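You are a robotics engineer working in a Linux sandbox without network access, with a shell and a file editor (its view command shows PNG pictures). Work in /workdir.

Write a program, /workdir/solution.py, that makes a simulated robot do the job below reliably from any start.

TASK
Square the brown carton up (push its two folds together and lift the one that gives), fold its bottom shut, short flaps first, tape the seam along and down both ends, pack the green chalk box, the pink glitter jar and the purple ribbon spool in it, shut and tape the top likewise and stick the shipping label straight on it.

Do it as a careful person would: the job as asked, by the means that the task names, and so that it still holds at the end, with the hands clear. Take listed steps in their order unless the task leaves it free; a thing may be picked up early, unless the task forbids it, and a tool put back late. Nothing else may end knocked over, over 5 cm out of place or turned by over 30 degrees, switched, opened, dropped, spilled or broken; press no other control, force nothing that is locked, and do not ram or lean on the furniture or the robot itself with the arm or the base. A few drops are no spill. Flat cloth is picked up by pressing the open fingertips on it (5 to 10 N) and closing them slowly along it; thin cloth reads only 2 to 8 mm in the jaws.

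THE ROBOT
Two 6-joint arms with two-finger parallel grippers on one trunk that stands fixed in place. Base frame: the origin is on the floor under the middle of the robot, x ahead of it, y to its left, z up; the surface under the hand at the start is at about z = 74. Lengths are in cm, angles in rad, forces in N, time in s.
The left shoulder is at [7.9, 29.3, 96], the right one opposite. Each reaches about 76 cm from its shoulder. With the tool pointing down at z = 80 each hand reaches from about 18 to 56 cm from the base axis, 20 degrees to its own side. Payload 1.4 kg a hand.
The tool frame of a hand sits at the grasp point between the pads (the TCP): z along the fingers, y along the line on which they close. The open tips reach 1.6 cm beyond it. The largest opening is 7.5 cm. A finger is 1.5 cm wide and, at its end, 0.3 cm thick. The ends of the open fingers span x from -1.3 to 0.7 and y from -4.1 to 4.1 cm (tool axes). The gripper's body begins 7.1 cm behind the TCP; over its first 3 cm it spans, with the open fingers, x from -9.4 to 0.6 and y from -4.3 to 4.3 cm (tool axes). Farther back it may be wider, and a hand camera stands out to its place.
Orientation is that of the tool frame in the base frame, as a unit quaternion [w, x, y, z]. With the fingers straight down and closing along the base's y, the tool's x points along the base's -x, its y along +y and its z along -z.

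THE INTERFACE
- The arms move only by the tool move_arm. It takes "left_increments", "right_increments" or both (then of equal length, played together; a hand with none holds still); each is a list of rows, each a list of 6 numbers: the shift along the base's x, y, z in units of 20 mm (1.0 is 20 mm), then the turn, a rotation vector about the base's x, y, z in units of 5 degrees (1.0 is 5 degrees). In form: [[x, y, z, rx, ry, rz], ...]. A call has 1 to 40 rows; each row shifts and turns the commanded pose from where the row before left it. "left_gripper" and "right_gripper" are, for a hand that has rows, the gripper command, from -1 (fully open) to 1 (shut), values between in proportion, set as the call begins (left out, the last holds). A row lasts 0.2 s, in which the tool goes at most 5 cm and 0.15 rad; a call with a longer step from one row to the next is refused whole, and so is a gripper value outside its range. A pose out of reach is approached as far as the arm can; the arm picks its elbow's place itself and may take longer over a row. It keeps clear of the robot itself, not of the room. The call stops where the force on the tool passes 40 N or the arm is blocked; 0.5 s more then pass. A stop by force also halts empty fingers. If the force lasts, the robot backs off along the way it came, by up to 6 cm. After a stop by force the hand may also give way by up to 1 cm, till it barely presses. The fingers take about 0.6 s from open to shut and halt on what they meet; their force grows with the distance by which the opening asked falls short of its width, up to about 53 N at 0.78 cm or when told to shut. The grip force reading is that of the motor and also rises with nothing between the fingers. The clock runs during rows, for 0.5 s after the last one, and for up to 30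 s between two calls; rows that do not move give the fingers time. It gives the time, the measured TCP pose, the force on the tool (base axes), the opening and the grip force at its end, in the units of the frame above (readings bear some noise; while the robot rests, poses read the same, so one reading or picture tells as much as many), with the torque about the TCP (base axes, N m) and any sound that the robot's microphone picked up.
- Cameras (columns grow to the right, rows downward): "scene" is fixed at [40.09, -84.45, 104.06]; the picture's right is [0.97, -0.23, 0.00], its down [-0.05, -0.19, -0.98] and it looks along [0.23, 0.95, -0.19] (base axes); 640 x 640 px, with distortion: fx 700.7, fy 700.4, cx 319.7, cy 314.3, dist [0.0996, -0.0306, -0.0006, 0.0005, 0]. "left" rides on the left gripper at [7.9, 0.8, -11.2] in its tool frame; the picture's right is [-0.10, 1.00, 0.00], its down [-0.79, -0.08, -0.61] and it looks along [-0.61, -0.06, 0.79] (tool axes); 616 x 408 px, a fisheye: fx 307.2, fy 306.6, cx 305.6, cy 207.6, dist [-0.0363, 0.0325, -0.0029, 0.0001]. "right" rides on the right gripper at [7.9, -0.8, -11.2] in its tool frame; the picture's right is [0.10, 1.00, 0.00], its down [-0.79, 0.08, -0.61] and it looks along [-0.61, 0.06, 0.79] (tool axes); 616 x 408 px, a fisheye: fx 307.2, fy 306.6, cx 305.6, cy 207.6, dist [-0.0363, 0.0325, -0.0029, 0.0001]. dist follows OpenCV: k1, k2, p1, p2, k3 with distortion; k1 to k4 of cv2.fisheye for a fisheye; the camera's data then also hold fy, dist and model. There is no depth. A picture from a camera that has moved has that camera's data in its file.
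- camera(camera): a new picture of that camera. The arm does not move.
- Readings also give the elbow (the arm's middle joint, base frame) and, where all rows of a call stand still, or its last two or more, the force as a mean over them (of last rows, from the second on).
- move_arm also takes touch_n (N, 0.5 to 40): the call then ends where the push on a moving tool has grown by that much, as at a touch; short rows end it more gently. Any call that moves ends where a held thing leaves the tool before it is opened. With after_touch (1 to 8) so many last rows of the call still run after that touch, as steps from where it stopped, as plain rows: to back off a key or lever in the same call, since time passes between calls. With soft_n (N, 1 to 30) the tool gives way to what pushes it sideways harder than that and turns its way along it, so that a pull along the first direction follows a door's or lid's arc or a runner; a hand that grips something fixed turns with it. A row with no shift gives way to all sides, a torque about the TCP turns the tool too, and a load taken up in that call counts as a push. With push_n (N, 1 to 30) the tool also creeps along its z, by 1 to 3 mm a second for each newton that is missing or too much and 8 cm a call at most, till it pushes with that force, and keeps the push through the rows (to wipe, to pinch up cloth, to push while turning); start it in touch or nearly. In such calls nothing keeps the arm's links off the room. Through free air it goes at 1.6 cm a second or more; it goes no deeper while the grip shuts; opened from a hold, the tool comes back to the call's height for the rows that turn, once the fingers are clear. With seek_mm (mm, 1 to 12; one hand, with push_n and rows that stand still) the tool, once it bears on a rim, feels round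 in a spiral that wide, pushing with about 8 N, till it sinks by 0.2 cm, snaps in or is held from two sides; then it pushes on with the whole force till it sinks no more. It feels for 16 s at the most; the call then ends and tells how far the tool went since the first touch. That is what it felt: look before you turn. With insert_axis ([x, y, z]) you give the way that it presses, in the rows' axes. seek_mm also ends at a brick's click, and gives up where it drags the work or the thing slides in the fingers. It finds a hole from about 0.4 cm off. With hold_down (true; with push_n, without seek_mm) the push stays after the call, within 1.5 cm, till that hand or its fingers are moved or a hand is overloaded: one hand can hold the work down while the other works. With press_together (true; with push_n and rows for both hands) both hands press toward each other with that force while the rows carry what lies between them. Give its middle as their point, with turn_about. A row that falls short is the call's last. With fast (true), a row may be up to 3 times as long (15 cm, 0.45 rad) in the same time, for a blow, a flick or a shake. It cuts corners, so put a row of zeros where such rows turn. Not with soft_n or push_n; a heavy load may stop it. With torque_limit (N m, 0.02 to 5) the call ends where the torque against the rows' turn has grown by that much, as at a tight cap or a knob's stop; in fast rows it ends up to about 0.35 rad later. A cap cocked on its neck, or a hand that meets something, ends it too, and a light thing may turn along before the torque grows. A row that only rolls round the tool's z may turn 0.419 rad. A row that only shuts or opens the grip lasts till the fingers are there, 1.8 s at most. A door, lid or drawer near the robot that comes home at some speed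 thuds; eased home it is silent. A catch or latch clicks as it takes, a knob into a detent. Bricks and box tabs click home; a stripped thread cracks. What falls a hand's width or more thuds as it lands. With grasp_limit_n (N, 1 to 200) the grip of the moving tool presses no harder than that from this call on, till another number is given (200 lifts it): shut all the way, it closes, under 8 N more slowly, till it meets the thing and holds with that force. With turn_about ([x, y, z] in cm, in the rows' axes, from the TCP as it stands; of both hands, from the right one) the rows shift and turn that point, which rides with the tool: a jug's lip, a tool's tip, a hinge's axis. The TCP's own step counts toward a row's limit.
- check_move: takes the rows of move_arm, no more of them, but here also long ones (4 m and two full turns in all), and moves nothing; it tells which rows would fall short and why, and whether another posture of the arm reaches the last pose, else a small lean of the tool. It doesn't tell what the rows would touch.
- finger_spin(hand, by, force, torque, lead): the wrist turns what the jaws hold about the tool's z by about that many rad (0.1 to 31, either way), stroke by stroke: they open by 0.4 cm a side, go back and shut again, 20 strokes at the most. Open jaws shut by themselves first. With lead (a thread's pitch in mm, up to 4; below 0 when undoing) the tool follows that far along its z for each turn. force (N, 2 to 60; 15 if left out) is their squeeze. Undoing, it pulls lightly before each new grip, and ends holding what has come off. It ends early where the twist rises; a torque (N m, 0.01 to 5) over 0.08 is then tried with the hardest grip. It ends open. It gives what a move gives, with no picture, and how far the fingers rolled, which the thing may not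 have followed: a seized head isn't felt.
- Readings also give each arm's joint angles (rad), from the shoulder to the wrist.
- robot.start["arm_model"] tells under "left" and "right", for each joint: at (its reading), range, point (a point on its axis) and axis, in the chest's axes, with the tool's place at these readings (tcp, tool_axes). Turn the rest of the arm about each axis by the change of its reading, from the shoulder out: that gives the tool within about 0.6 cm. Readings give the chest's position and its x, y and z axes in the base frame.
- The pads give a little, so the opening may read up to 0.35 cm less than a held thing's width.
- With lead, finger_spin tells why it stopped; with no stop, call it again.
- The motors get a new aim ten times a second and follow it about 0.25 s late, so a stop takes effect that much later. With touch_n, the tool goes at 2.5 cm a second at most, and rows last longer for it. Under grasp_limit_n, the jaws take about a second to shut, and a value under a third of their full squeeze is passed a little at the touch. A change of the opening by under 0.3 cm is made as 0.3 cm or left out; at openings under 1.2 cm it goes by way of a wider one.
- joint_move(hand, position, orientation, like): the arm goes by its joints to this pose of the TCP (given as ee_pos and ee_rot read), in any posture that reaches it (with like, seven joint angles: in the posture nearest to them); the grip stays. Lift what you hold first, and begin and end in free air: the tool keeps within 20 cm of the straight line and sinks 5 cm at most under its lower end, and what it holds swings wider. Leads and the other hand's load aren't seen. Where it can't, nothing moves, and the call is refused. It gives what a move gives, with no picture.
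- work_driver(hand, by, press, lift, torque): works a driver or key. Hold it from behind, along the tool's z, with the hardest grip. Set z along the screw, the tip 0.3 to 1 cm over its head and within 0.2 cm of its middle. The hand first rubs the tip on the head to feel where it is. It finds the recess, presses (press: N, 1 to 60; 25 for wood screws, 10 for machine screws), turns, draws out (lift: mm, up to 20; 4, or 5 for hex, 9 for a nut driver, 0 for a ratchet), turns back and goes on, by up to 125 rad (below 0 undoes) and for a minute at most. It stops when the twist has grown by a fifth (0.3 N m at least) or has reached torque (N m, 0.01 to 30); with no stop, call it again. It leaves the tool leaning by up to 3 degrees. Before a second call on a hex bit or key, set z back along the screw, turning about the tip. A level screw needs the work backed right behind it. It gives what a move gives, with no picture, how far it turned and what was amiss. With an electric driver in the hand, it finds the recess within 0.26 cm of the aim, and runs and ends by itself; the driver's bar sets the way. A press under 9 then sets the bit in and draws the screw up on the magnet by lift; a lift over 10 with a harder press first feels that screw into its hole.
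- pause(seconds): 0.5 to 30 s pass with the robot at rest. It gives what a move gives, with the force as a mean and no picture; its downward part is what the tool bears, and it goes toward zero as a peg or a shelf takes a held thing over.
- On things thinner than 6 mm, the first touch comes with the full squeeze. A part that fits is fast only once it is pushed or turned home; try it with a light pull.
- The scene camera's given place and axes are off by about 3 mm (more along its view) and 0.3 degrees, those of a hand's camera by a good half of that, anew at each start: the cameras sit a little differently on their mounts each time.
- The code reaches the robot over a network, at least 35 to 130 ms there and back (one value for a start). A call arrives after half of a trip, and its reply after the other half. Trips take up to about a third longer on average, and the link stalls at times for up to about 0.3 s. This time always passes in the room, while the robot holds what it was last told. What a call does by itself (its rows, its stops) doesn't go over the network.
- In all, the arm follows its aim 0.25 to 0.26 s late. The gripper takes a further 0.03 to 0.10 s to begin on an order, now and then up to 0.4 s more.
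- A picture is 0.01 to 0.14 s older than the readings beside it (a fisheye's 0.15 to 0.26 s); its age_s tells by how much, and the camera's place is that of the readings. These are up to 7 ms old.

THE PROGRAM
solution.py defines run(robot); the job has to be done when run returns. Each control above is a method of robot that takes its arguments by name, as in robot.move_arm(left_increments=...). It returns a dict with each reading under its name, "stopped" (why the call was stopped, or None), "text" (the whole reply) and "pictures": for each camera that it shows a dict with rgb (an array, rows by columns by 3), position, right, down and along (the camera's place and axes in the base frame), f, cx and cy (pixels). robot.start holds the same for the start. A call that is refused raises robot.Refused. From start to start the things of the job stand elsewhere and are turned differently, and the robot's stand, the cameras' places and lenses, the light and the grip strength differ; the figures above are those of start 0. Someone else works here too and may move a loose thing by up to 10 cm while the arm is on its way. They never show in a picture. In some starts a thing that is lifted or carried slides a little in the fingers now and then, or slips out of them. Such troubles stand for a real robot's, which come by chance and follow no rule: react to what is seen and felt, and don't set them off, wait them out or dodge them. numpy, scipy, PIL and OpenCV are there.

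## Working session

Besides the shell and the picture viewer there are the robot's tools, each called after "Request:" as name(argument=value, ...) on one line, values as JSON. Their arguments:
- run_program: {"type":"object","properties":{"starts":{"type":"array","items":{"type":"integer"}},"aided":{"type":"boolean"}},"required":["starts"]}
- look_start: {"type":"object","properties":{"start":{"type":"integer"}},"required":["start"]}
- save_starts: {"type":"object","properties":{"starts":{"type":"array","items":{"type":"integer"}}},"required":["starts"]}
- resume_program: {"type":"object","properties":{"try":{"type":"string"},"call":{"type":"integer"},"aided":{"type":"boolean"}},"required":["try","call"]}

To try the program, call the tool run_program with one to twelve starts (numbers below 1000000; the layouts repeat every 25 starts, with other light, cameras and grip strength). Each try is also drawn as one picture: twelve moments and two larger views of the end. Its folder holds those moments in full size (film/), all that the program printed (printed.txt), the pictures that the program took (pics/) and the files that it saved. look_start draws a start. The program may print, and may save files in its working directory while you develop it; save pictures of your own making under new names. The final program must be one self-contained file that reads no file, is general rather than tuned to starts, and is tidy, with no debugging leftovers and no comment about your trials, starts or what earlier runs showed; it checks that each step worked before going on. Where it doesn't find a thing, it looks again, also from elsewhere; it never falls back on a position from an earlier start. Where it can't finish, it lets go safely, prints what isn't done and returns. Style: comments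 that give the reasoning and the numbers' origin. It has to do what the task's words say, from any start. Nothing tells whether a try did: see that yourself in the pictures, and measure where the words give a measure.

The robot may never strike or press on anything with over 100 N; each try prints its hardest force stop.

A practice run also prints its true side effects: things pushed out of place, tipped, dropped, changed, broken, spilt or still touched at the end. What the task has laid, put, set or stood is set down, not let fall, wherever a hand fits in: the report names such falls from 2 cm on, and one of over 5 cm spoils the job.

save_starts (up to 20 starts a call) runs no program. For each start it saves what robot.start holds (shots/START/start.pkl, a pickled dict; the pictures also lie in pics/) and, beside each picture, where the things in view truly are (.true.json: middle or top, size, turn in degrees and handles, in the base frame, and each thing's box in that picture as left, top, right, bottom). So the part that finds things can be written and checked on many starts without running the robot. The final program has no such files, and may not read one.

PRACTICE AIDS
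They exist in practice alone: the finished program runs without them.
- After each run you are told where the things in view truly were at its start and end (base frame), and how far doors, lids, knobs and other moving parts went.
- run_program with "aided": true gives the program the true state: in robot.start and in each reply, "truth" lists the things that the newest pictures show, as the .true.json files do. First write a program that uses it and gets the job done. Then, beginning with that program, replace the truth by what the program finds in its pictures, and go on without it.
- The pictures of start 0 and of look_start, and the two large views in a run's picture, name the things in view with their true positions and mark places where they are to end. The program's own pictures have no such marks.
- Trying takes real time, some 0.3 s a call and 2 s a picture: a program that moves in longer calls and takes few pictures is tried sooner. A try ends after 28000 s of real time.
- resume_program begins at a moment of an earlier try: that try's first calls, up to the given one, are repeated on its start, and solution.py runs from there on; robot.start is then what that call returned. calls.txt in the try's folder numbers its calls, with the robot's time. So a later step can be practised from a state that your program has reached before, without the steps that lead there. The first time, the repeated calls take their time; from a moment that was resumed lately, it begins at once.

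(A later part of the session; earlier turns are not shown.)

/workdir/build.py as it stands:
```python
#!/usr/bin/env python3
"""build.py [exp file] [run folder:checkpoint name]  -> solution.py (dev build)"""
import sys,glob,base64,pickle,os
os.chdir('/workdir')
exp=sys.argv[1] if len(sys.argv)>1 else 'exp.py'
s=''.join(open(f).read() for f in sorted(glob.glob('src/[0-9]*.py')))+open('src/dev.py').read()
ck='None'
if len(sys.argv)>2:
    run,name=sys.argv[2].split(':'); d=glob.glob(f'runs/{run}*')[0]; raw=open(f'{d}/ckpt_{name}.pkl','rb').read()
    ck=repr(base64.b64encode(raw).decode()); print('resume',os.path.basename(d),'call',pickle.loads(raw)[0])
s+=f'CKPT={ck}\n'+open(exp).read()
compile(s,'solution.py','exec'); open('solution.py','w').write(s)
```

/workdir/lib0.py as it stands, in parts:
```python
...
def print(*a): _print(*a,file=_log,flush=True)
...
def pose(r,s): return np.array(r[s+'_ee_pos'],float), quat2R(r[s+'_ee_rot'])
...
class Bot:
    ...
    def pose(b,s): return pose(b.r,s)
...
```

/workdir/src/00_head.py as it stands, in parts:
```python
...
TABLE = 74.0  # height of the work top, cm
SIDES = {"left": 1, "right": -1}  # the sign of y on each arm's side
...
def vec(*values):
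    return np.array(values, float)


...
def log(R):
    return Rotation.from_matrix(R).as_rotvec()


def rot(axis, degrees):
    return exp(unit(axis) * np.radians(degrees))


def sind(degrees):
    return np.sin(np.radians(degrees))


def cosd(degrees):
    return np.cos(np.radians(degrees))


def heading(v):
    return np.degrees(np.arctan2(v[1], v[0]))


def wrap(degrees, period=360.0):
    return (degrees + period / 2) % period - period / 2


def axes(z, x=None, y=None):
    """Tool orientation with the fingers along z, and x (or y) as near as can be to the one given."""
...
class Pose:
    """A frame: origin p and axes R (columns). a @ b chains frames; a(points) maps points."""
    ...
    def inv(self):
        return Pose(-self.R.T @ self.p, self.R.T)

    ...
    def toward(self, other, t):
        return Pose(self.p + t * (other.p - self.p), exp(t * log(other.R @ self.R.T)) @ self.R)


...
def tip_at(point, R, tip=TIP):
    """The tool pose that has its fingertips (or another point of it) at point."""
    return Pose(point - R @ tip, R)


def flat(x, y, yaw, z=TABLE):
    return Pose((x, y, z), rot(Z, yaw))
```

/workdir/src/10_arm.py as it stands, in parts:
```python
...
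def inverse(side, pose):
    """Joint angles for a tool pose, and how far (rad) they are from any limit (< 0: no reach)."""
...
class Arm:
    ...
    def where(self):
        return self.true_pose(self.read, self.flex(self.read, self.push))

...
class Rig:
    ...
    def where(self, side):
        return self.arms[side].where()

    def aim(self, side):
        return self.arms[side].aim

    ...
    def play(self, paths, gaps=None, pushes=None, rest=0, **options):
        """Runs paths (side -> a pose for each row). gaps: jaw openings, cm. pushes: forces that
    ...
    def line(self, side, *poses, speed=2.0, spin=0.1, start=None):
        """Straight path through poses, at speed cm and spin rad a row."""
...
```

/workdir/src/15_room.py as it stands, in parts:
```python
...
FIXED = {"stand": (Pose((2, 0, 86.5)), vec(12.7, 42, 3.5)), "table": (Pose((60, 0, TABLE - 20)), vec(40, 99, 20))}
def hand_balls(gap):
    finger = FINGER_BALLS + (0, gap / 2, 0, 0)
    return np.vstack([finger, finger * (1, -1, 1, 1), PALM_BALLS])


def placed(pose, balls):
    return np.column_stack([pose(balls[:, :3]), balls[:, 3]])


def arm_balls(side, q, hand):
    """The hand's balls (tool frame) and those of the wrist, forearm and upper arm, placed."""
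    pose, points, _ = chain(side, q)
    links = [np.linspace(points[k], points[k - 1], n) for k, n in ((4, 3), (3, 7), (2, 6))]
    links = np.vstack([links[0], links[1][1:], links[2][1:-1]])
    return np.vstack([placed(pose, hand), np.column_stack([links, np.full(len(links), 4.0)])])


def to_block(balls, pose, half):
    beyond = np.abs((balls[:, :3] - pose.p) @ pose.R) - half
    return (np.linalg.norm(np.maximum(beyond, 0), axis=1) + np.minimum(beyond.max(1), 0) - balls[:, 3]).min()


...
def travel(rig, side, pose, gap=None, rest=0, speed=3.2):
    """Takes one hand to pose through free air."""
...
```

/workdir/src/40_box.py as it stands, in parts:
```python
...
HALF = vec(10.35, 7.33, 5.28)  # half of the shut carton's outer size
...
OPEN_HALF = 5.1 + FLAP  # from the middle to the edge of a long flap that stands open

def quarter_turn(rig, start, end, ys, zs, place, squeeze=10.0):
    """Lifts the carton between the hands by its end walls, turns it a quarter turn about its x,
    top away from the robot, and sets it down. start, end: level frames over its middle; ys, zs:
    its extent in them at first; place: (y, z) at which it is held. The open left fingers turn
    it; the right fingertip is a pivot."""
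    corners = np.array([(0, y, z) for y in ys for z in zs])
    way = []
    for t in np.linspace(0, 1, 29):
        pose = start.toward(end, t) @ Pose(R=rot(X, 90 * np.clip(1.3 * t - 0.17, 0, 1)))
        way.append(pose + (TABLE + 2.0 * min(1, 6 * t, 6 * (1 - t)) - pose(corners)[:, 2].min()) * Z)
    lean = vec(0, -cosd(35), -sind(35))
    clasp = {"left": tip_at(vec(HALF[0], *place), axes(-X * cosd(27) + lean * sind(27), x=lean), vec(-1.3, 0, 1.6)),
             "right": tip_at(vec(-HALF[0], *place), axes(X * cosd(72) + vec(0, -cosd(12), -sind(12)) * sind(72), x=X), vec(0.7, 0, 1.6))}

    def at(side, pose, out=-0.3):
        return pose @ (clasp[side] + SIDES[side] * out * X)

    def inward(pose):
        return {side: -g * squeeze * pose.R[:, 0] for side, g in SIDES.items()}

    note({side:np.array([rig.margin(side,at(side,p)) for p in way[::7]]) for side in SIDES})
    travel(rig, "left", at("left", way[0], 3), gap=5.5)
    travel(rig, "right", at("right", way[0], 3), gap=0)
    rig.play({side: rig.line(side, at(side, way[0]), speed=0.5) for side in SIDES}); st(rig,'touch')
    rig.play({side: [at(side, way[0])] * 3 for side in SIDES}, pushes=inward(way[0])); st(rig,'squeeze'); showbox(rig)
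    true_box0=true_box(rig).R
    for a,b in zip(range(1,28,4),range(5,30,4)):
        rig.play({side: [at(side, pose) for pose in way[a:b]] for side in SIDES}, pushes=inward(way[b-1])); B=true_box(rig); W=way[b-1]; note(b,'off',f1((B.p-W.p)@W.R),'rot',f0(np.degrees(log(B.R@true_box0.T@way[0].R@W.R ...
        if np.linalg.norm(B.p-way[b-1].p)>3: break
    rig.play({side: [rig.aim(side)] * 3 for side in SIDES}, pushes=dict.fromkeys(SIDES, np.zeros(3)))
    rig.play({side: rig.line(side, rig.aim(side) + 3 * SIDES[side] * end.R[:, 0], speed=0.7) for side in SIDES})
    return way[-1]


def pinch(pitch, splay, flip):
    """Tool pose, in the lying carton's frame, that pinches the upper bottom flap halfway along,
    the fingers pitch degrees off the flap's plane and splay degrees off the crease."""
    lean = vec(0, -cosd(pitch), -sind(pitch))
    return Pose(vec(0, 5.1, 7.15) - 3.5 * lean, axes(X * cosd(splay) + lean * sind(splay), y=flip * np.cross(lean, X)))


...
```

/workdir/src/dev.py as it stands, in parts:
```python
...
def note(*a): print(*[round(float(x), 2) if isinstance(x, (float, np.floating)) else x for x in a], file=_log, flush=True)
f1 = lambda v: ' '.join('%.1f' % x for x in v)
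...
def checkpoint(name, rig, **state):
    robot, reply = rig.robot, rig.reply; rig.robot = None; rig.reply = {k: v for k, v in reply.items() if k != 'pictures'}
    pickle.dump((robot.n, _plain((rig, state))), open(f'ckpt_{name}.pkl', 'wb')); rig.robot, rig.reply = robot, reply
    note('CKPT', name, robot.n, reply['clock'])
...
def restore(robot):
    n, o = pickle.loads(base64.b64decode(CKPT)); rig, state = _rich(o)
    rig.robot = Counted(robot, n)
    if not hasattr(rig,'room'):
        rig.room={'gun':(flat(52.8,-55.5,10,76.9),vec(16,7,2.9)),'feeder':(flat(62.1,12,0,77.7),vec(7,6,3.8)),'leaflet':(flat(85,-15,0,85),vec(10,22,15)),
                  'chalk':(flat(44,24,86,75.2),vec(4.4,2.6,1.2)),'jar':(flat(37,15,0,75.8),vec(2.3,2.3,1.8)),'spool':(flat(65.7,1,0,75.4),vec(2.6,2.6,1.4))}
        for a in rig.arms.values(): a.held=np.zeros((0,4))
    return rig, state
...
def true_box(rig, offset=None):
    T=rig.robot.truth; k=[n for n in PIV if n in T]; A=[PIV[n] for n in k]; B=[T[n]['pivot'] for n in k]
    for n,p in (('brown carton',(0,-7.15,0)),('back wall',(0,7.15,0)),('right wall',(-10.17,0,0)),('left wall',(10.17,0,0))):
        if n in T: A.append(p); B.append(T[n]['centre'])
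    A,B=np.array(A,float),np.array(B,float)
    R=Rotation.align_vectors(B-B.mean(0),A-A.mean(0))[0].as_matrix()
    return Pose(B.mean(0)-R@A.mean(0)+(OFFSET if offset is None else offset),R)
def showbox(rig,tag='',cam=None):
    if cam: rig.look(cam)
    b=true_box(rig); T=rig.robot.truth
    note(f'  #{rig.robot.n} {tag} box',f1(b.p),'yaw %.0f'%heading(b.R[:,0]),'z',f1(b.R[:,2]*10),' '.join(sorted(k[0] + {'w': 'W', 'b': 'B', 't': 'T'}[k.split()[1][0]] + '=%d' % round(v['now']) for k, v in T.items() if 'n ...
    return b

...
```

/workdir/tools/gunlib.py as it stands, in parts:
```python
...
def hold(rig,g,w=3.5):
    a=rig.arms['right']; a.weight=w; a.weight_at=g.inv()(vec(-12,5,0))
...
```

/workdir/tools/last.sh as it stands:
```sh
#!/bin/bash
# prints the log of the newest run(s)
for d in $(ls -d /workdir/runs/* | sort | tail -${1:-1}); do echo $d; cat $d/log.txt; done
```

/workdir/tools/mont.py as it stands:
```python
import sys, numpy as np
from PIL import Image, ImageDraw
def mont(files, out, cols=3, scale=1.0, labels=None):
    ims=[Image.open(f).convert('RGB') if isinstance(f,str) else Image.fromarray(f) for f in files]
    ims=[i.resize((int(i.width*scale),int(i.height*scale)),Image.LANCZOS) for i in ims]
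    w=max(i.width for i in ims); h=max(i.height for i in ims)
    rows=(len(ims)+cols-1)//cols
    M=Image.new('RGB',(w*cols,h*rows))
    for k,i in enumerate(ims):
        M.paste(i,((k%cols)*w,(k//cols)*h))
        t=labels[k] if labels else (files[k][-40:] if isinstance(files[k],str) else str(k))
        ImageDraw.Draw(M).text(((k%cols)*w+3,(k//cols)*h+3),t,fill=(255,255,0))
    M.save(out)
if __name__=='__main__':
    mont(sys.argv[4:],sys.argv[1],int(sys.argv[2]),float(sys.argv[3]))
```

```bash
cd /workdir; tools/last.sh | cut -c1-150
```

```text
/workdir/runs/054_start8
  #183 ('carry', 10, 5.5, -0.5) box 48.5 -13.0 86.1 yaw 139 z 0.0 -0.0 -10.0 bB=90 bT=2 fB=90 lB=90 lT=6 rB=90 rW=87
0 off 0.6 -0.1 -0.1 rot (-1 2 1) 0.5 -0.2 -1.1(0 0 0)(11 0 -5) -0.4 0.2 -0.2(0 -1 0)(-7 0 -1)
1 off 0.6 0.1 -0.3 rot (-1 1 1) 0.6 0.1 -1.1(0 0 0)(7 1 -4) -0.0 0.1 -0.2(0 0 0)(-14 -2 -2)
2 off 0.6 -0.0 -0.1 rot (-1 1 2) 0.6 -0.0 -0.9(0 0 0)(11 -2 1) -0.1 0.1 -0.4(0 -1 0)(-12 -1 -2)
3 off 0.6 0.0 -0.1 rot (-1 1 1) 0.6 -0.2 -0.9(-1 0 0)(12 -2 0) -0.0 0.2 -0.4(0 0 0)(-14 -1 -3)
4 off 0.6 0.1 -0.1 rot (0 2 1) 0.5 0.0 -1.0(0 0 1)(7 1 -3) -0.2 0.2 0.2(0 0 0)(-5 4 2)
5 off 0.6 -0.1 -0.0 rot (0 2 1) 0.5 -0.1 -1.0(0 0 0)(3 1 -5) -0.3 0.1 0.3(0 0 0)(-6 5 3)
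6 off 0.6 -0.0 -0.0 rot (0 1 2) 0.5 -0.0 -0.9(0 0 0)(13 -3 1) -0.1 0.1 -0.2(0 0 0)(-12 -2 -3)
7 off 0.6 -0.1 0.3 rot (0 1 2) 0.5 0.0 -0.6(0 0 0)(11 -2 2) -0.1 0.1 -0.1(0 0 1)(-8 3 3)
  #198 ('back', 10, 5.5, -0.5) box 48.0 -12.3 86.1 yaw 136 z -0.0 -0.0 -10.0 bB=90 bT=1 fB=90 fT=1 lB=90 lT=6 rB=90 rW=87
0 off 0.5 -0.1 -0.1 rot (-1 2 1) 0.4 -0.2 -1.0(0 0 0)(9 1 -5) -0.4 0.2 -0.4(0 0 -1)(-10 -1 -1)
1 off 0.5 0.1 -0.1 rot (0 1 2) 0.5 0.0 -0.9(0 0 0)(7 2 -4) -0.1 0.0 -0.3(0 0 0)(-13 -1 -1)
2 off 0.6 0.1 -0.2 rot (0 2 0) 0.5 -0.2 -1.1(0 0 0)(9 -1 1) -0.1 0.0 0.0(-1 -1 0)(-9 2 3)
3 off 0.8 0.2 -0.2 rot (0 2 0) 0.6 -0.2 -1.1(0 0 0)(9 -2 0) 0.0 0.2 -0.2(0 -1 0)(-9 1 1)
4 off 0.7 0.4 -0.1 rot (0 2 0) 0.5 -0.1 -1.1(0 0 0)(11 -3 1) -0.1 0.2 0.1(0 0 1)(-6 2 2)
  !! margin 207 right -0.16 [-0.19  1.15  1.76 -1.7   0.29  1.8 ]
5 off 0.4 -0.0 -0.2 rot (0 -1 4) 0.3 0.3 -0.7(0 1 -1)(11 -1 2) -0.7 -0.6 -1.8(7 -10 -3)(-6 2 4)
  !! margin 208 right -0.38 [-0.18  1.26  1.66 -1.91  0.33  1.97]
6 off -0.5 0.1 -0.9 rot (2 -9 6) -0.3 1.0 -0.3(0 2 -2)(12 -1 4) -1.4 -1.6 -3.8(15 -18 -6)(-3 2 3)
  !! margin 209 right -0.16 [-0.18  1.15  1.76 -1.7   0.29  1.81]
7 off 0.5 0.1 0.1 rot (1 1 2) 0.3 0.1 -0.8(0 1 0)(6 1 -4) -0.3 0.0 -0.0(0 -1 0)(-11 -1 1)
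8 off 0.4 -0.0 -0.1 rot (1 1 3) 0.4 0.2 -0.8(0 1 0)(9 0 -5) -0.4 0.0 -0.1(0 0 0)(-9 -1 -3)
9 off 0.6 -0.2 0.3 rot (1 1 3) 0.5 0.1 -0.5(0 1 0)(12 -1 3) -0.3 -0.1 0.1(0 1 0)(-5 2 3)
  #215 ('turn', 10, 0, -0.5) box 47.9 -12.4 86.1 yaw 135 z -0.0 -0.0 -10.0 bB=90 bT=2 fB=90 fT=1 lB=90 lT=6 rB=90 rW=87
0 off 0.4 -0.0 -0.2 rot (0 0 0) 0.4 -0.2 -0.8(0 0 1)(7 0 -6) -0.4 0.2 -0.3(0 0 -1)(-8 1 0)
1 off 0.4 -0.0 -0.1 rot (-1 -2 0) 0.4 -0.2 -0.3(0 2 1)(8 0 -4) -0.2 0.1 -0.6(1 0 0)(-13 -2 -3)
2 off 0.3 -0.2 0.0 rot (-1 -4 1) 0.3 -0.3 0.1(-1 3 1)(13 -1 -4) -0.5 0.2 -0.7(1 0 0)(-9 1 -2)
3 off 0.2 -0.2 0.1 rot (-1 -4 2) 0.3 -0.3 0.2(0 2 1)(10 -1 -5) -0.5 0.2 -0.5(0 0 0)(-9 1 -3)
4 off 0.0 -0.2 0.3 rot (-1 -3 1) 0.1 -0.3 0.2(0 3 1)(10 -1 -3) -0.7 0.3 -0.5(1 1 -1)(-12 3 -2)
5 off 0.0 1.4 -4.2 rot (-20 0 1) 0.1 -0.4 0.4(-1 3 1)(11 0 -2) -0.7 0.1 -0.2(0 1 -1)(-9 2 0)
  #228 ('turn', 10, 5.5, -2.5) box 45.9 -14.8 86.1 yaw 133 z -0.0 -0.0 -10.0 bB=90 bT=1 fB=90 fT=1 lB=90 lT=6 rB=90 rW=87
0 off 0.6 -0.1 -0.3 rot (-1 1 0) 0.6 -0.1 -0.9(-1 0 0)(4 0 -6) -0.2 0.2 -0.4(1 0 0)(-9 -1 -2)
1 off 0.6 -0.1 -0.0 rot (0 1 1) 0.5 -0.0 -0.7(0 1 1)(5 2 -5) -0.2 -0.0 0.2(0 0 0)(-10 1 0)
2 off 0.5 -0.1 0.1 rot (-1 0 2) 0.4 0.1 -0.5(0 1 0)(8 1 -3) -0.3 0.0 -0.2(0 0 0)(-9 -1 -2)
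3 off 0.5 -0.2 0.0 rot (-1 0 3) 0.4 0.1 -0.6(0 1 0)(9 0 -3) -0.3 0.1 -0.2(0 0 0)(-7 1 0)
4 off 0.9 -8.3 -2.6 rot (67 -4 11) -0.4 -0.7 1.3(0 5 1)(9 -1 -1) 0.5 0.5 -0.9(2 -2 1)(-6 1 -3)
  #240 ('turn', 6, 5.5, -0.5) box 53.4 -7.2 81.4 yaw 137 z -6.8 -7.4 -0.0 bB=90 bT=1 fB=90 fT=1 lB=90 lT=7 rT=4 rW=87
```

View /workdir/runs/054_start8/film.png

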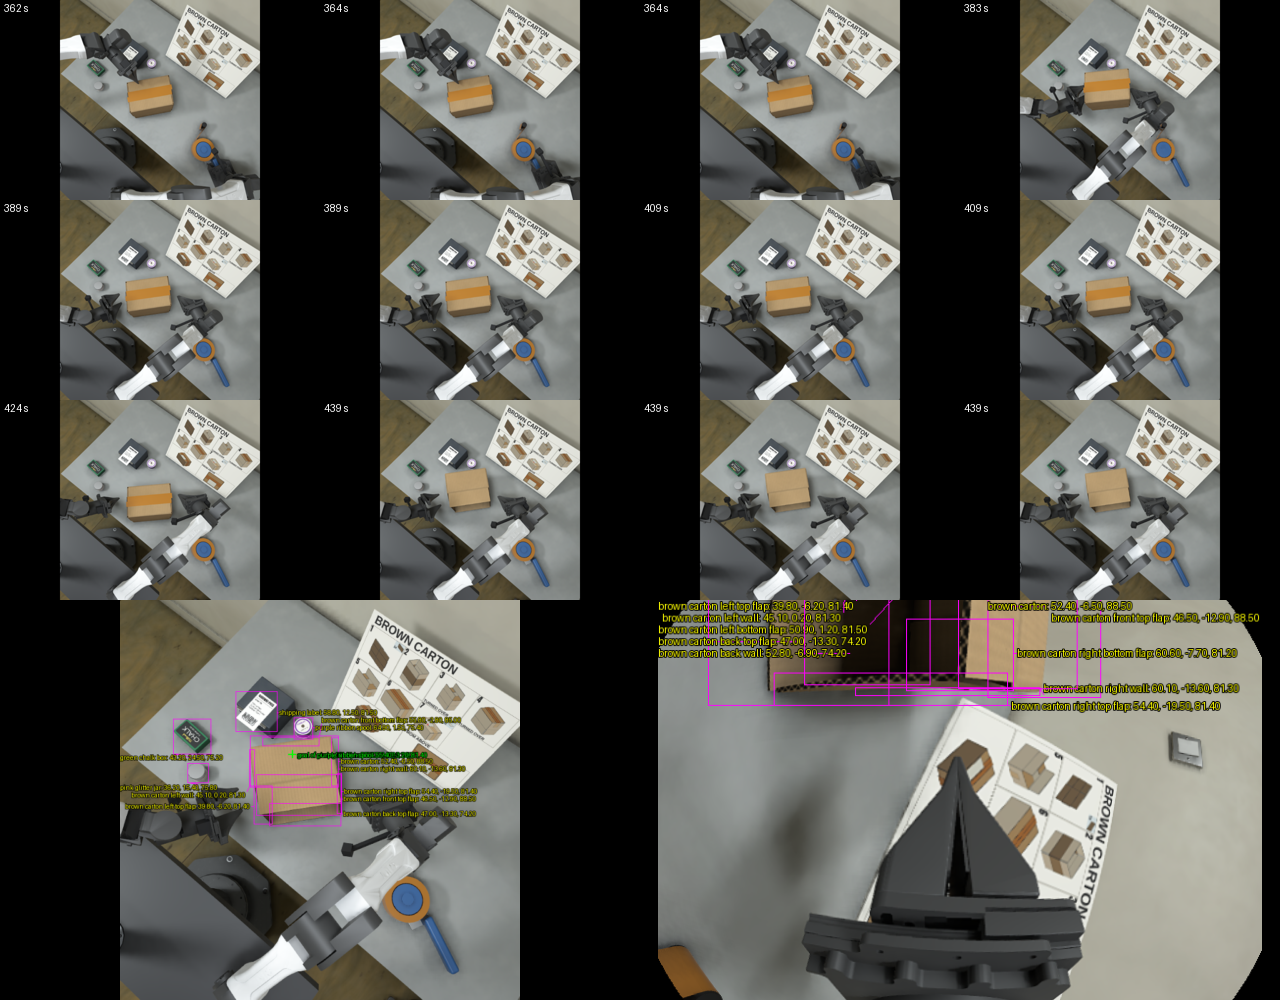

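```bash
cd /workdir; cat > exp.py <<'E'
def experiment(robot):
    rig,S=restore(robot)
    lean = vec(0, -cosd(35), -sind(35)); place=(0,0.5)
    clasp = {"left": tip_at(vec(HALF[0], *place), axes(-X * cosd(27) + lean * sind(27), x=lean), vec(-1.3, 0, 1.6)),
         "right": tip_at(vec(-HALF[0], *place), axes(X * cosd(72) + vec(0, -cosd(12), -sind(12)) * sind(72), x=X), vec(0.7, 0, 1.6))}
    def at(side, pose, out=-0.3): return pose @ (clasp[side] + SIDES[side] * out * X)
    for h,lift,sq in ((132,3,5),(100,3,10),(100,6,10),(100,6,5)):
        b=showbox(rig,str((h,lift,sq)),'scene'); A=flat(*b.p[:2],heading(b.R[:,0]),b.p[2]); 
        if b.R[2,2]>-0.9: break
        rig.room['carton']=(A+-3.4*Z,vec(HALF[0],HALF[1],8.7))
        travel(rig, "left", at("left", A, 3), gap=5.5); travel(rig, "right", at("right", A, 3), gap=0)
        rig.play({side: rig.line(side, at(side, A), speed=0.5) for side in SIDES})
        rig.play({side: [at(side, A)] * 3 for side in SIDES}, pushes={side: -g * sq * A.R[:, 0] for side, g in SIDES.items()})
        U=flat(48,-13,h,A.p[2]); W=A; V=U+lift*Z
        way=[A+2*Z,(A+2*Z).toward(V,.5),V]+[V@Pose(R=rot(X,a)) for a in (*range(4,27,2),10,0)]+[U]; s=''
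        for k,N in enumerate(way):
            n=4 if k<3 or k>14 else 1
            rig.play({s:[at(s,W.toward(N,(t+1)/n)) for t in range(n)] for s in SIDES}, pushes={side: -g * sq * N.R[:, 0] for side, g in SIDES.items()}); W=N; B=true_box(rig)
            s+=' %.1f:%.1f/%.1f'%(np.degrees(log(B.R@b.R.T@A.R@U.R.T))@U.R[:,0],B.p[2]-W.p[2],np.degrees(log(rig.where('right').R@rig.aim('right').R.T))[2])
            if B.p[2]<86.4 and 0<k<len(way)-1: break
        note(s); note({k:v for k,v in rig.reply.items() if k not in('truth','pictures','text') and 'ee' not in k and 'joint' not in k and 'elbow' not in k and 'chest' not in k})
        rig.play({side: [rig.aim(side)] * 3 for side in SIDES}, pushes=dict.fromkeys(SIDES, np.zeros(3)))
        rig.play({side: rig.line(side, at(side,W,3), speed=0.7) for side in SIDES})
E
./build.py exp.py 046:taped
```

```text
resume 046_start8 call 182
```

Request:
resume_program(try="046_start8", call=182, aided=true)

```text
start 8: the program ran to its end; ended at 440 s after 63 calls; force stops 0; side effects: none; picture: runs/055_start8/film.png
truly, at the start (base frame, cm): brown carton middle [47.0, -15.0, 74.2], turned -90.0 degrees; green chalk box middle [43.2, 24.5, 75.2], turned 86.0 degrees; brown carton inside top [42.5, -15.0, 81.3], turned -90.0 degrees; pink glitter jar middle [36.2, 15.4, 75.8], turned -156.0 degrees; purple ribbon spool middle [64.9, 1.5, 75.4], turned -24.0 degrees; shipping label middle [58.8, 12.5, 81.5], turned -90.0 degrees; brown carton left bottom flap middle [38.8, -12.0, 74.8], turned to 0.0 degrees (shut 90.0, open 0.0); brown carton front bottom flap middle [38.4, -15.0, 74.2], turned to 0.0 degrees (shut 90.0, open 0.0); brown carton left wall middle [47.0, -12.0, 74.8], turned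 to 2.0 degrees (shut 90.0, open 0.0); brown carton back bottom flap middle [38.4, -29.0, 75.1], turned to 0.0 degrees (shut 90.0, open 0.0); brown carton back wall middle [47.0, -29.0, 75.1], turned to 178.0 degrees (shut 90.0, open 0.0); brown carton left top flap middle [55.2, -12.0, 74.8], turned to 0.0 degrees (shut 90.0, open 0.0); label feeder middle [62.1, 12.5, 77.7], turned -90.0 degrees; brown carton front top flap middle [55.6, -15.0, 74.2], turned to 0.0 degrees (shut 90.0, open 0.0); brown carton back top flap middle [55.6, -29.0, 75.1], turned to 0.0 degrees (shut 90.0, open 0.0)
truly, at the end (base frame, cm): brown carton middle [40.8, -15.8, 86.1], turned -64.0 degrees; green chalk box middle [43.2, 24.5, 75.2], turned 86.0 degrees; brown carton inside top [47.3, -12.7, 90.6], turned -64.0 degrees; purple ribbon spool middle [64.9, 1.5, 75.4], turned -24.0 degrees; shipping label middle [58.8, 12.5, 81.5], turned -90.0 degrees; brown carton left wall middle [43.0, -3.8, 86.1], turned to 87.3 degrees (shut 90.0, open 0.0); brown carton right bottom flap middle [50.5, -18.9, 90.8], turned to 89.9 degrees (shut 90.0, open 0.0); brown carton right wall middle [51.9, -22.1, 86.1], turned to 87.3 degrees (shut 90.0, open 0.0); brown carton left bottom flap middle [44.4, -7.1, 90.8], turned to 89.8 degrees (shut 90.0, open 0.0); brown carton front bottom flap middle [44.1, -14.2, 91.2], turned to 90.2 degrees (shut 90.0, open 0.0); brown carton left top flap middle [43.2, -4.1, 77.9], turned to 6.2 degrees (shut 90.0, open 0.0); brown carton back bottom flap middle [50.8, -11.7, 91.2], turned to 90.0 degrees (shut 90.0, open 0.0); brown carton right top flap middle [51.8, -22.2, 77.9], turned to -0.0 degrees (shut 90.0, open 0.0); brown carton back wall middle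 [54.1, -10.1, 86.1], turned to 92.7 degrees (shut 90.0, open 0.0); brown carton front top flap middle [40.8, -15.8, 77.5], turned to -0.7 degrees (shut 90.0, open 0.0); brown carton back top flap middle [54.0, -10.2, 77.5], turned to 1.3 degrees (shut 90.0, open 0.0)
truly, parts that move: brown carton left bottom flap turns from 90 (shut) to 0 (open) degrees: 0 at the start, 0 to 90 on the way, 89.8 at the end; brown carton front bottom flap turns from 90 (shut) to 0 (open) degrees: 0 at the start, 0 to 90.3 on the way, 90.2 at the end; brown carton left wall turns from 90 (shut) to 0 (open) degrees: 2 at the start, 2 to 87.3 on the way, 87.3 at the end; brown carton back bottom flap turns from 90 (shut) to 0 (open) degrees: 0 at the start, 0 to 90.3 on the way, 90 at the end; brown carton back wall turns from 90 (shut) to 0 (open) degrees: 178 at the start, 92.7 to 178 on the way, 92.7 at the end; brown carton left top flap turns from 90 (shut) to 0 (open) degrees: 0 at the start, 0 to 6.2 on the way, 6.2 at the end; brown carton front top flap turns from 90 (shut) to 0 (open) degrees: 0 at the start, -2.6 to 1.2 on the way, -0.7 at the end; brown carton back top flap turns from 90 (shut) to 0 (open) degrees: 0 at the start, -0.2 to 2.6 on the way, 1.3 at the end
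```

```bash
cd /workdir; tools/last.sh | cut -c1-350
```

```text
/workdir/runs/055_start8
  #183 (132, 3, 5) box 48.5 -13.0 86.1 yaw 139 z 0.0 -0.0 -10.0 bB=90 bT=2 fB=90 lB=90 lT=6 rB=90 rW=87
 -0.5:-0.5/-0.4 0.1:-0.5/0.3 -0.1:-0.5/0.2 4.0:-0.4/-0.0 5.6:-0.6/0.3 0.1:-3.0/0.1
{'stopped': None, 'clock': 382.6, 'left_wrist_force': [-3.9, 3.9, -3.3], 'left_ft_torque': [0.04, -0.04, 0.0], 'left_finger_gap': 5.54, 'left_grasp_force': 0.0, 'right_wrist_force': [2.7, -3.6, -1.9], 'right_ft_torque': [-0.01, -0.06, -0.07], 'right_finger_gap': 0.0, 'right_grasp_force': 35.9, 'stops so far': '1, the hardest at 40 N'}
  #196 (100, 3, 10) box 47.2 -13.1 86.1 yaw 135 z -0.0 -0.0 -10.0 bB=90 bT=1 fB=90 fT=1 lB=90 lT=6 rB=90 rW=87
 -1.3:0.1/-0.7 -0.2:-0.1/0.5 0.7:-0.3/-0.1 4.8:-0.6/-0.2 6.8:-2.0/-0.3 0.3:-2.9/-0.5
{'stopped': None, 'clock': 397.4, 'left_wrist_force': [-3.6, 9.9, -2.7], 'left_ft_torque': [0.02, -0.15, 0.06], 'left_finger_gap': 5.55, 'left_grasp_force': 0.7, 'right_wrist_force': [1.9, -9.1, -3.0], 'right_ft_torque': [-0.01, -0.06, -0.15], 'right_finger_gap': 0.0, 'right_grasp_force': 36.6, 'stops so far': '1, the hardest at 40 N'}
  #209 (100, 6, 10) box 47.2 -12.9 86.1 yaw 104 z 0.0 0.0 -10.0 bB=90 bT=1 fB=90 fT=1 lB=90 lT=6 rB=90 rT=0 rW=87
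 0.4:-0.4/-0.6 0.7:-0.7/-0.4 0.9:-0.9/-0.2 4.4:-0.7/-0.3 6.7:-0.8/-0.4 -0.1:-4.2/-0.2 -1.4:-3.9/0.7 -1.7:-3.9/1.1 -2.0:-3.8/1.5 -1.9:-3.8/1.3 -1.6:-3.7/1.2 -1.9:-3.7/1.5 -1.4:-3.8/1.5 -1.6:-3.8/1.2 -0.9:-3.7/1.2 -2.4:-3.8/0.6 -2.1:-3.8/1.7 0.0:0.0/-4.0
{'stopped': None, 'clock': 423.4, 'left_wrist_force': [-9.2, 12.1, 8.2], 'left_ft_torque': [0.17, 0.25, -0.2], 'left_finger_gap': 5.51, 'left_grasp_force': 0.0, 'right_wrist_force': [4.2, -11.6, 5.9], 'right_ft_torque': [0.06, -0.04, -0.15], 'right_finger_gap': 0.0, 'right_grasp_force': 36.7, 'stops so far': '1, the hardest at 40 N'}
  #234 (100, 6, 5) box 50.4 -12.6 86.1 yaw 110 z 0.0 0.0 -10.0 bB=90 bT=1 fB=90 fT=-1 lB=90 lT=6 rB=90 rT=0 rW=87
 0.7:-1.0/-0.3 1.2:-1.2/0.5 1.4:-1.1/0.0 5.0:-1.1/0.1 -0.9:-6.0/1.2
{'stopped': None, 'clock': 437.4, 'left_wrist_force': [0.0, 1.7, -3.8], 'left_ft_torque': [0.02, -0.01, 0.02], 'left_finger_gap': 5.54, 'left_grasp_force': 0.0, 'right_wrist_force': [1.1, -1.0, -3.5], 'right_ft_torque': [0.0, -0.14, -0.07], 'right_finger_gap': 0.0, 'right_grasp_force': 36.6, 'stops so far': '1, the hardest at 40 N'}
```

```bash
cd /workdir; python3 - <<'E'
s=open('src/40_box.py').read()
a=s.index("    lean = vec(0, -cosd(35), -sind(35))"); b=s.index("    def inward(pose):")
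s=s[:a]+'''    lean = vec(0, -cosd(128), -sind(128))
    turner = tip_at(vec(HALF[0], *place), axes(-X * cosd(27) + lean * sind(27), x=lean), vec(-1.3, 0, 1.6))
    pivot = axes(X * cosd(70) + vec(0, -cosd(35), -sind(35)) * sind(70), x=X)

    def at(side, pose, out=-0.3):
        if side == "left":
            return pose @ (turner + out * X)
        return tip_at(pose(vec(-HALF[0] - out, *place)), rot(Z, heading(pose.R[:, 0])) @ pivot, vec(0.7, 0, 1.6))

'''+s[b:]
s=s.replace("rot(X, 90 * np.clip(1.3 * t - 0.17, 0, 1))","rot(X, -90 * np.clip(1.3 * t - 0.17, 0, 1))")
s=s.replace(""",'tips',[f1((B.inv()@rig.where('left'))(vec(-1.3,y,1.6))) for y in (-2.9,2.9)],f1((B.inv()@rig.where('right'))(vec(.7,0,1.6))))""",")")
open('src/40_box.py','w').write(s)
E
cat > exp.py <<'E'
def experiment(robot):
    rig,S=restore(robot); W=flat(48,-14,132)
    for k in range(2):
        b=showbox(rig,'','scene'); A=flat(*b.p[:2],heading(b.R[:,0]),b.p[2])
        if b.R[2,2]<-0.9:
            rig.room['carton']=(A+-3.4*Z,vec(HALF[0],HALF[1],8.7))
            quarter_turn(rig,A,W@Pose((0,2,0)),(-HALF[1],HALF[1]),(-OPEN_HALF,HALF[2]),(0,-0.5))
        elif b.R[2,2]<0.9:
            rig.room['carton']=(A@Pose((0,-3.4,0)),vec(HALF[0],8.7,HALF[1]))
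            checkpoint('lying',rig,**S)
            quarter_turn(rig,A,W,(-OPEN_HALF,HALF[2]),(-HALF[1],HALF[1]),(-1.5,0))
    showbox(rig,'','scene')
    checkpoint('upright',rig,**S)
E
./build.py exp.py 046:taped
```

```text
resume 046_start8 call 182
```

Request:
resume_program(try="046_start8", call=182, aided=true)

```text
start 8: the program ran to its end; ended at 394 s after 19 calls; force stops 0; side effects: none; picture: runs/056_start8/film.png
truly, at the start (base frame, cm): brown carton middle [47.0, -15.0, 74.2], turned -90.0 degrees; green chalk box middle [43.2, 24.5, 75.2], turned 86.0 degrees; brown carton inside top [42.5, -15.0, 81.3], turned -90.0 degrees; pink glitter jar middle [36.2, 15.4, 75.8], turned -156.0 degrees; purple ribbon spool middle [64.9, 1.5, 75.4], turned -24.0 degrees; shipping label middle [58.8, 12.5, 81.5], turned -90.0 degrees; brown carton left bottom flap middle [38.8, -12.0, 74.8], turned to 0.0 degrees (shut 90.0, open 0.0); brown carton front bottom flap middle [38.4, -15.0, 74.2], turned to 0.0 degrees (shut 90.0, open 0.0); brown carton left wall middle [47.0, -12.0, 74.8], turned to 2.0 degrees (shut 90.0, open 0.0); brown carton back bottom flap middle [38.4, -29.0, 75.1], turned to 0.0 degrees (shut 90.0, open 0.0); brown carton back wall middle [47.0, -29.0, 75.1], turned to 178.0 degrees (shut 90.0, open 0.0); brown carton left top flap middle [55.2, -12.0, 74.8], turned to 0.0 degrees (shut 90.0, open 0.0); label feeder middle [62.1, 12.5, 77.7], turned -90.0 degrees; brown carton front top flap middle [55.6, -15.0, 74.2], turned to 0.0 degrees (shut 90.0, open 0.0); brown carton back top flap middle [55.6, -29.0, 75.1], turned to 0.0 degrees (shut 90.0, open 0.0)
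truly, at the end (base frame, cm): brown carton middle [42.9, -17.5, 86.1], turned -39.0 degrees; green chalk box middle [43.2, 24.5, 75.2], turned 86.0 degrees; brown carton inside top [47.4, -12.0, 90.6], turned -39.0 degrees; pink glitter jar middle [36.2, 15.4, 75.8], turned -156.0 degrees; purple ribbon spool middle [64.9, 1.5, 75.4], turned -24.0 degrees; shipping label middle [58.8, 12.5, 81.5], turned -90.0 degrees; brown carton left wall middle [39.7, -5.7, 86.1], turned to 87.3 degrees (shut 90.0, open 0.0); brown carton right wall middle [55.5, -18.6, 86.1], turned to 87.3 degrees (shut 90.0, open 0.0); brown carton right bottom flap middle [52.9, -16.2, 90.8], turned to 90.4 degrees (shut 90.0, open 0.0); brown carton left bottom flap middle [42.4, -8.1, 90.8], turned to 89.9 degrees (shut 90.0, open 0.0); brown carton left top flap middle [40.0, -6.0, 77.9], turned to 6.2 degrees (shut 90.0, open 0.0); brown carton right top flap middle [55.5, -18.6, 77.9], turned to -0.0 degrees (shut 90.0, open 0.0); brown carton front bottom flap middle [45.1, -14.8, 91.2], turned to 90.3 degrees (shut 90.0, open 0.0); brown carton back bottom flap middle [50.1, -9.6, 91.2], turned to 90.2 degrees (shut 90.0, open 0.0); brown carton back wall middle [52.4, -6.8, 86.1], turned to 92.7 degrees (shut 90.0, open 0.0); brown carton front top flap middle [42.9, -17.5, 77.5], turned to 1.1 degrees (shut 90.0, open 0.0)
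truly, parts that move: brown carton left bottom flap turns from 90 (shut) to 0 (open) degrees: 0 at the start, 0 to 90 on the way, 89.9 at the end; brown carton front bottom flap turns from 90 (shut) to 0 (open) degrees: 0 at the start, 0 to 90.3 on the way, 90.3 at the end; brown carton left wall turns from 90 (shut) to 0 (open) degrees: 2 at the start, 2 to 87.3 on the way, 87.3 at the end; brown carton back bottom flap turns from 90 (shut) to 0 (open) degrees: 0 at the start, 0 to 90.3 on the way, 90.2 at the end; brown carton back wall turns from 90 (shut) to 0 (open) degrees: 178 at the start, 92.7 to 178 on the way, 92.7 at the end; brown carton left top flap turns from 90 (shut) to 0 (open) degrees: 0 at the start, 0 to 6.2 on the way, 6.2 at the end; brown carton front top flap turns from 90 (shut) to 0 (open) degrees: 0 at the start, 0 to 1.1 on the way, 1.1 at the end; brown carton back top flap turns from 90 (shut) to 0 (open) degrees: 0 at the start, 0 to 1.6 on the way, 1.2 at the end
```

```bash
cd /workdir; tools/last.sh | cut -c1-200
```

```text
/workdir/runs/056_start8
  #183  box 48.5 -13.0 86.1 yaw 139 z 0.0 -0.0 -10.0 bB=90 bT=2 fB=90 lB=90 lT=6 rB=90 rW=87
{'left': array([0.76, 0.84, 0.87, 0.85, 0.52]), 'right': array([0.52, 0.52, 0.52, 0.53, 0.53])}
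#186 touch l tip 39.9 -6.2 84.3 lag -0.2 0.3 -0.5 (1 1 1) F (-3 2 1) g 5.54
#186 touch r tip 57.0 -20.3 85.0 lag 0.2 -0.3 -0.4 (0 0 0) F (8 -2 -2) g 0.0
#187 squeeze l tip 39.9 -6.2 84.1 lag -0.2 0.3 -0.7 (0 1 1) F (-8 7 -2) g 5.54
#187 squeeze r tip 57.0 -20.4 85.1 lag 0.2 -0.4 -0.3 (0 0 0) F (7 -6 0) g 0.0
  #187  box 48.1 -12.9 86.1 yaw 143 z -0.0 -0.0 -10.0 bB=90 bT=1 fB=90 fT=1 lB=90 lT=6 rB=90 rW=87
5 off 0.4 -0.3 -1.8 rot (1 0 -1) [('0.4 -0.1 -0.4', '(9 0 -3)'), ('-0.2 0.1 -0.8', '(-15 -3 -2)')]
9 off 0.2 0.2 -3.7 rot (18 0 -1) [('0.3 0.0 -0.1', '(10 0 -3)'), ('-0.4 0.2 -0.5', '(-16 -2 0)')]
  #192  box 48.4 -12.8 86.1 yaw 140 z -0.0 -0.0 -10.0 bB=90 bT=1 fB=90 fT=1 lB=90 lT=6 rB=90 rW=87
{'left': array([0.75, 0.83, 0.86, 0.84, 0.52]), 'right': array([0.51, 0.52, 0.52, 0.53, 0.53])}
#195 touch l tip 39.9 -6.1 84.2 lag -0.1 0.4 -0.6 (1 1 1) F (-3 2 0) g 5.54
#195 touch r tip 57.0 -20.1 84.9 lag 0.2 -0.4 -0.6 (0 0 0) F (1 -1 -1) g 0.0
#196 squeeze l tip 39.7 -6.2 84.1 lag -0.2 0.3 -0.6 (0 1 1) F (-10 8 -3) g 5.54
#196 squeeze r tip 57.0 -20.2 85.2 lag 0.2 -0.5 -0.2 (0 0 -1) F (13 -8 -1) g 0.0
  #196  box 48.1 -12.7 86.1 yaw 143 z -0.0 -0.0 -10.0 bB=90 bT=1 fB=90 fT=1 lB=90 lT=6 rB=90 rW=87
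5 off 0.4 -0.4 -1.9 rot (1 0 -1) [('0.4 -0.2 -0.3', '(10 0 -4)'), ('-0.2 0.1 -0.6', '(-15 -4 -2)')]
9 off 0.2 0.1 -3.8 rot (18 0 -1) [('0.3 0.0 -0.2', '(12 -1 -2)'), ('-0.4 0.0 -0.5', '(-14 -3 -2)')]
  #201  box 48.4 -12.6 86.1 yaw 140 z -0.0 -0.0 -10.0 bB=90 bT=1 fB=90 fT=1 lB=90 lT=6 rB=90 rW=87
CKPT upright 201 393.8
```

```bash
cd /workdir
cat > /tmp/s1.py <<'E'
exec(open('/workdir/tools/dev.py').read())
import itertools
gap=4.0; hb=hand_balls(gap); body=hb[hb[:,2]<-1]
tips=np.array([(x,y*(gap/2+.3),1.6) for x in(-1.3,.7) for y in (-1,1)])
for side,g in SIDES.items():
    res=[]
    for splay,pitch,roll in itertools.product(range(30,80,5),range(20,100,10),range(0,360,15)):
        lean=vec(0,-cosd(pitch),-sind(pitch)); R=axes(-g*X*cosd(splay)+lean*sind(splay),x=-g*X)@rot(Z,roll)
        n=R.T@(-g*X)
        if abs(n[0])<0.25 or abs(n[1])<0.33: continue
        tip=tips[(tips@n).argmax()]
        G=tip_at(vec(g*HALF[0],0,0),R,tip); B=placed(G,body); c=9
        for ys,zs in (((-11.8,2.8),(-11.6,5.8)),((-9.5,7.9),(-7.6,7))):
            for a in range(0,125,10):
                c=min(c,to_block(B,Pose(R=rot(X,a))@Pose((0,np.mean(ys),np.mean(zs))),vec(HALF[0],np.diff(ys)[0]/2,np.diff(zs)[0]/2)))
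        if c<0.3: continue
        m=cl=9
        for h,y,z in itertools.product((122,140),(-5,8),(81.6,91.5)):
            P=flat(48,-14,h,z)@Pose((0,y,0))@G; q,mm=inverse(side,P); m=min(m,mm)
            b=arm_balls(side,q,hb)[:-4]; cl=min(cl,*[to_block(b,*B_) for B_ in FIXED.values()])
        if m>0.05 and cl>1.5: res.append((round(float(m),2),round(float(cl),1),round(float(c),1),splay,pitch,roll,tuple(map(float,tip[:2]))))
    res.sort(reverse=True); print(side,len(res)); [print('  ',r) for r in res[:8]]
E
python3 /tmp/s1.py
```

```text
left 38
   (0.88, 1.7, 0.8, 45, 80, 120, (-1.3, -2.3))
   (0.86, 2.3, 0.8, 40, 90, 135, (-1.3, -2.3))
   (0.84, 2.2, 0.8, 40, 80, 135, (-1.3, -2.3))
   (0.82, 4.2, 0.8, 40, 90, 225, (-1.3, 2.3))
   (0.82, 2.7, 0.8, 40, 80, 225, (-1.3, 2.3))
   (0.82, 2.2, 0.8, 40, 70, 135, (-1.3, -2.3))
   (0.82, 1.9, 1.1, 40, 90, 120, (-1.3, -2.3))
   (0.81, 2.2, 0.8, 40, 60, 135, (-1.3, -2.3))
right 15
   (0.44, 4.4, 0.5, 75, 30, 30, (0.7, -2.3))
   (0.4, 3.9, 0.5, 75, 30, 330, (0.7, 2.3))
   (0.31, 3.1, 0.5, 75, 20, 30, (0.7, -2.3))
   (0.29, 2.8, 0.8, 70, 20, 30, (0.7, -2.3))
   (0.27, 2.8, 0.6, 70, 30, 45, (0.7, -2.3))
   (0.2, 4.0, 0.8, 70, 30, 30, (0.7, -2.3))
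   (0.19, 5.7, 0.5, 75, 40, 30, (0.7, -2.3))
   (0.16, 3.8, 0.8, 70, 30, 330, (0.7, 2.3))
```

```bash
cd /workdir; python3 - <<'E'
s=open('src/40_box.py').read()
a=s.index("def quarter_turn"); b=s.index("def pinch(")
s=s[:a]+'''def pivot_grip(side):
    """Tool pose, about a point of an end wall, that touches it with one corner of one fingertip."""
    splay, pitch, roll, tip = {"left": (40, 90, 225, (-1.3, 2.3, 1.6)), "right": (72, 30, 30, (0.7, -2.3, 1.6))}[side]
    inward = -SIDES[side] * X
    fingers = inward * cosd(splay) - (Y * cosd(pitch) + Z * sind(pitch)) * sind(splay)
    return tip_at(SIDES[side] * HALF[0] * X, axes(fingers, x=inward) @ rot(Z, roll), vec(*tip))


def quarter_turn(rig, start, end, hold, foot):
    """Lifts the carton between two fingertips set on its end walls beside its centre of mass: its
    own weight then turns it a quarter turn, top away from the robot, and it is set down so.
    start, end: level frames over its middle; hold, foot: (y, z) of the fingertips and of the far
    lower edge in the first."""
    first = start @ Pose((0, *hold))
    high = first + (TABLE + np.hypot(*np.subtract(hold, foot)) + 1.2 - first.p[2]) * Z
    last = flat(*end((0, -hold[1], 0))[:2], heading(end.R[:, 0]), TABLE + hold[0] - foot[0] - 0.3)

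    def at(side, pose, out=-0.3):
        return pose @ (pivot_grip(side) + SIDES[side] * out * X)

    def carry(pose, speed, squeeze=8.0, **options):
        count = int(np.linalg.norm(at("left", pose).p - rig.aim("left").p) / speed) + 3
        rig.play({side: [rig.aim(side).toward(at(side, pose), (k + 1) / count) for k in range(count)] for side in SIDES},
                 pushes={side: -g * squeeze * pose.R[:, 0] for side, g in SIDES.items()}, **options)
        B=true_box(rig); note(f'#{rig.robot.n}','pose z %.1f'%pose.p[2],'angle %.0f'%np.degrees(np.arctan2(B.R[:,2]@pose.R[:,1],-B.R[2,2])),'tilt %.0f yaw %.0f'%(57*B.R[2,0],wrap(heading(B.R[:,0])-heading(pose.R[:,0]))),[f1(B.inv()((rig.where(s)@pivot_grip(s).inv())(SIDES[s]*HALF[0]*X))) for s in SIDES])

    travel(rig, "left", at("left", first, 3), gap=4.0)
    travel(rig, "right", at("right", first, 3), gap=4.0)
    carry(first, 0.5, 0)
    carry(first, 0.5)
    carry(first.toward(high,0.5), 0.4)
    carry(high, 0.4, rest=4)
    carry(last + (high.p[2] - last.p[2]) * Z, 0.8)
    carry(last, 0.4)
    carry(last, 0.5, 0)
    rig.play({side: rig.line(side, at(side, last, 3), speed=0.7) for side in SIDES})


'''+s[b:]
open('src/40_box.py','w').write(s)
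E
cat > exp.py <<'E'
def experiment(robot):
    rig,S=restore(robot); W=flat(48,-14,132)
    for k in range(2):
        b=showbox(rig,'','scene'); A=flat(*b.p[:2],heading(b.R[:,0]),b.p[2])
        if b.R[2,2]<-0.9:
            rig.room['carton']=(A+-3.4*Z,vec(HALF[0],HALF[1],8.7))
            quarter_turn(rig,A,W@Pose((0,-3,0)),(4.5,-0.5),(-HALF[1],-OPEN_HALF))
        elif b.R[2,2]<0.9:
            rig.room['carton']=(A@Pose((0,3.4,0)),vec(HALF[0],8.7,HALF[1]))
            checkpoint('lying',rig,**S)
            quarter_turn(rig,A,W,(4.0,0.3),(-HALF[2],-HALF[1]))
    showbox(rig,'','scene')
    checkpoint('upright',rig,**S)
E
./build.py exp.py 046:taped
```

```text
resume 046_start8 call 182
```

Request:
resume_program(try="046_start8", call=182, aided=true)

```text
start 8: the program ran to its end; ended at 410 s after 23 calls; force stops 0; side effects: none; picture: runs/057_start8/film.png
truly, at the start (base frame, cm): brown carton middle [47.0, -15.0, 74.2], turned -90.0 degrees; green chalk box middle [43.2, 24.5, 75.2], turned 86.0 degrees; brown carton inside top [42.5, -15.0, 81.3], turned -90.0 degrees; pink glitter jar middle [36.2, 15.4, 75.8], turned -156.0 degrees; purple ribbon spool middle [64.9, 1.5, 75.4], turned -24.0 degrees; shipping label middle [58.8, 12.5, 81.5], turned -90.0 degrees; brown carton left bottom flap middle [38.8, -12.0, 74.8], turned to 0.0 degrees (shut 90.0, open 0.0); brown carton front bottom flap middle [38.4, -15.0, 74.2], turned to 0.0 degrees (shut 90.0, open 0.0); brown carton left wall middle [47.0, -12.0, 74.8], turned to 2.0 degrees (shut 90.0, open 0.0); brown carton back bottom flap middle [38.4, -29.0, 75.1], turned to 0.0 degrees (shut 90.0, open 0.0); brown carton back wall middle [47.0, -29.0, 75.1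], turned to 178.0 degrees (shut 90.0, open 0.0); brown carton left top flap middle [55.2, -12.0, 74.8], turned to 0.0 degrees (shut 90.0, open 0.0); label feeder middle [62.1, 12.5, 77.7], turned -90.0 degrees; brown carton front top flap middle [55.6, -15.0, 74.2], turned to 0.0 degrees (shut 90.0, open 0.0); brown carton back top flap middle [55.6, -29.0, 75.1], turned to 0.0 degrees (shut 90.0, open 0.0)
truly, at the end (base frame, cm): brown carton middle [53.1, -8.4, 79.2], turned -50.0 degrees; green chalk box middle [43.2, 24.5, 75.2], turned 86.0 degrees; brown carton inside top [47.6, -13.0, 74.8], turned -50.0 degrees; pink glitter jar middle [36.2, 15.4, 75.8], turned -156.0 degrees; purple ribbon spool middle [64.9, 1.5, 75.4], turned -24.0 degrees; shipping label middle [58.8, 12.5, 81.5], turned -90.0 degrees; brown carton right top flap middle [54.3, -21.1, 87.5], turned to -0.0 degrees (shut 90.0, open 0.0); brown carton left wall middle [41.3, -5.5, 79.2], turned to 87.3 degrees (shut 90.0, open 0.0); brown carton right wall middle [54.3, -21.1, 79.2], turned to 87.3 degrees (shut 90.0, open 0.0); brown carton left top flap middle [41.5, -5.8, 87.5], turned to 6.2 degrees (shut 90.0, open 0.0); brown carton left bottom flap middle [43.7, -8.1, 74.6], turned to 89.9 degrees (shut 90.0, open 0.0); brown carton right bottom flap middle [51.9, -18.5, 74.6], turned to 89.9 degrees (shut 90.0, open 0.0); brown carton back top flap middle [42.5, -18.1, 87.9], turned to 1.1 degrees (shut 90.0, open 0.0); brown carton front top flap middle [53.0, -8.5, 87.9], turned to 1.1 degrees (shut 90.0, open 0.0); brown carton back wall middle [42.5, -18.1, 79.2], turned to 92.7 degrees (shut 90.0, open 0.0); brown carton back bottom flap middle [45.2, -15.8, 74.2], turned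 to 90.1 degrees (shut 90.0, open 0.0)
truly, parts that move: brown carton left bottom flap turns from 90 (shut) to 0 (open) degrees: 0 at the start, 0 to 90 on the way, 89.9 at the end; brown carton front bottom flap turns from 90 (shut) to 0 (open) degrees: 0 at the start, 0 to 90.3 on the way, 90.2 at the end; brown carton left wall turns from 90 (shut) to 0 (open) degrees: 2 at the start, 2 to 87.3 on the way, 87.3 at the end; brown carton back bottom flap turns from 90 (shut) to 0 (open) degrees: 0 at the start, 0 to 90.3 on the way, 90.1 at the end; brown carton back wall turns from 90 (shut) to 0 (open) degrees: 178 at the start, 92.7 to 178 on the way, 92.7 at the end; brown carton left top flap turns from 90 (shut) to 0 (open) degrees: 0 at the start, 0 to 6.2 on the way, 6.2 at the end; brown carton front top flap turns from 90 (shut) to 0 (open) degrees: 0 at the start, 0 to 1.1 on the way, 1.1 at the end; brown carton back top flap turns from 90 (shut) to 0 (open) degrees: 0 at the start, 0 to 1.6 on the way, 1.1 at the end
```

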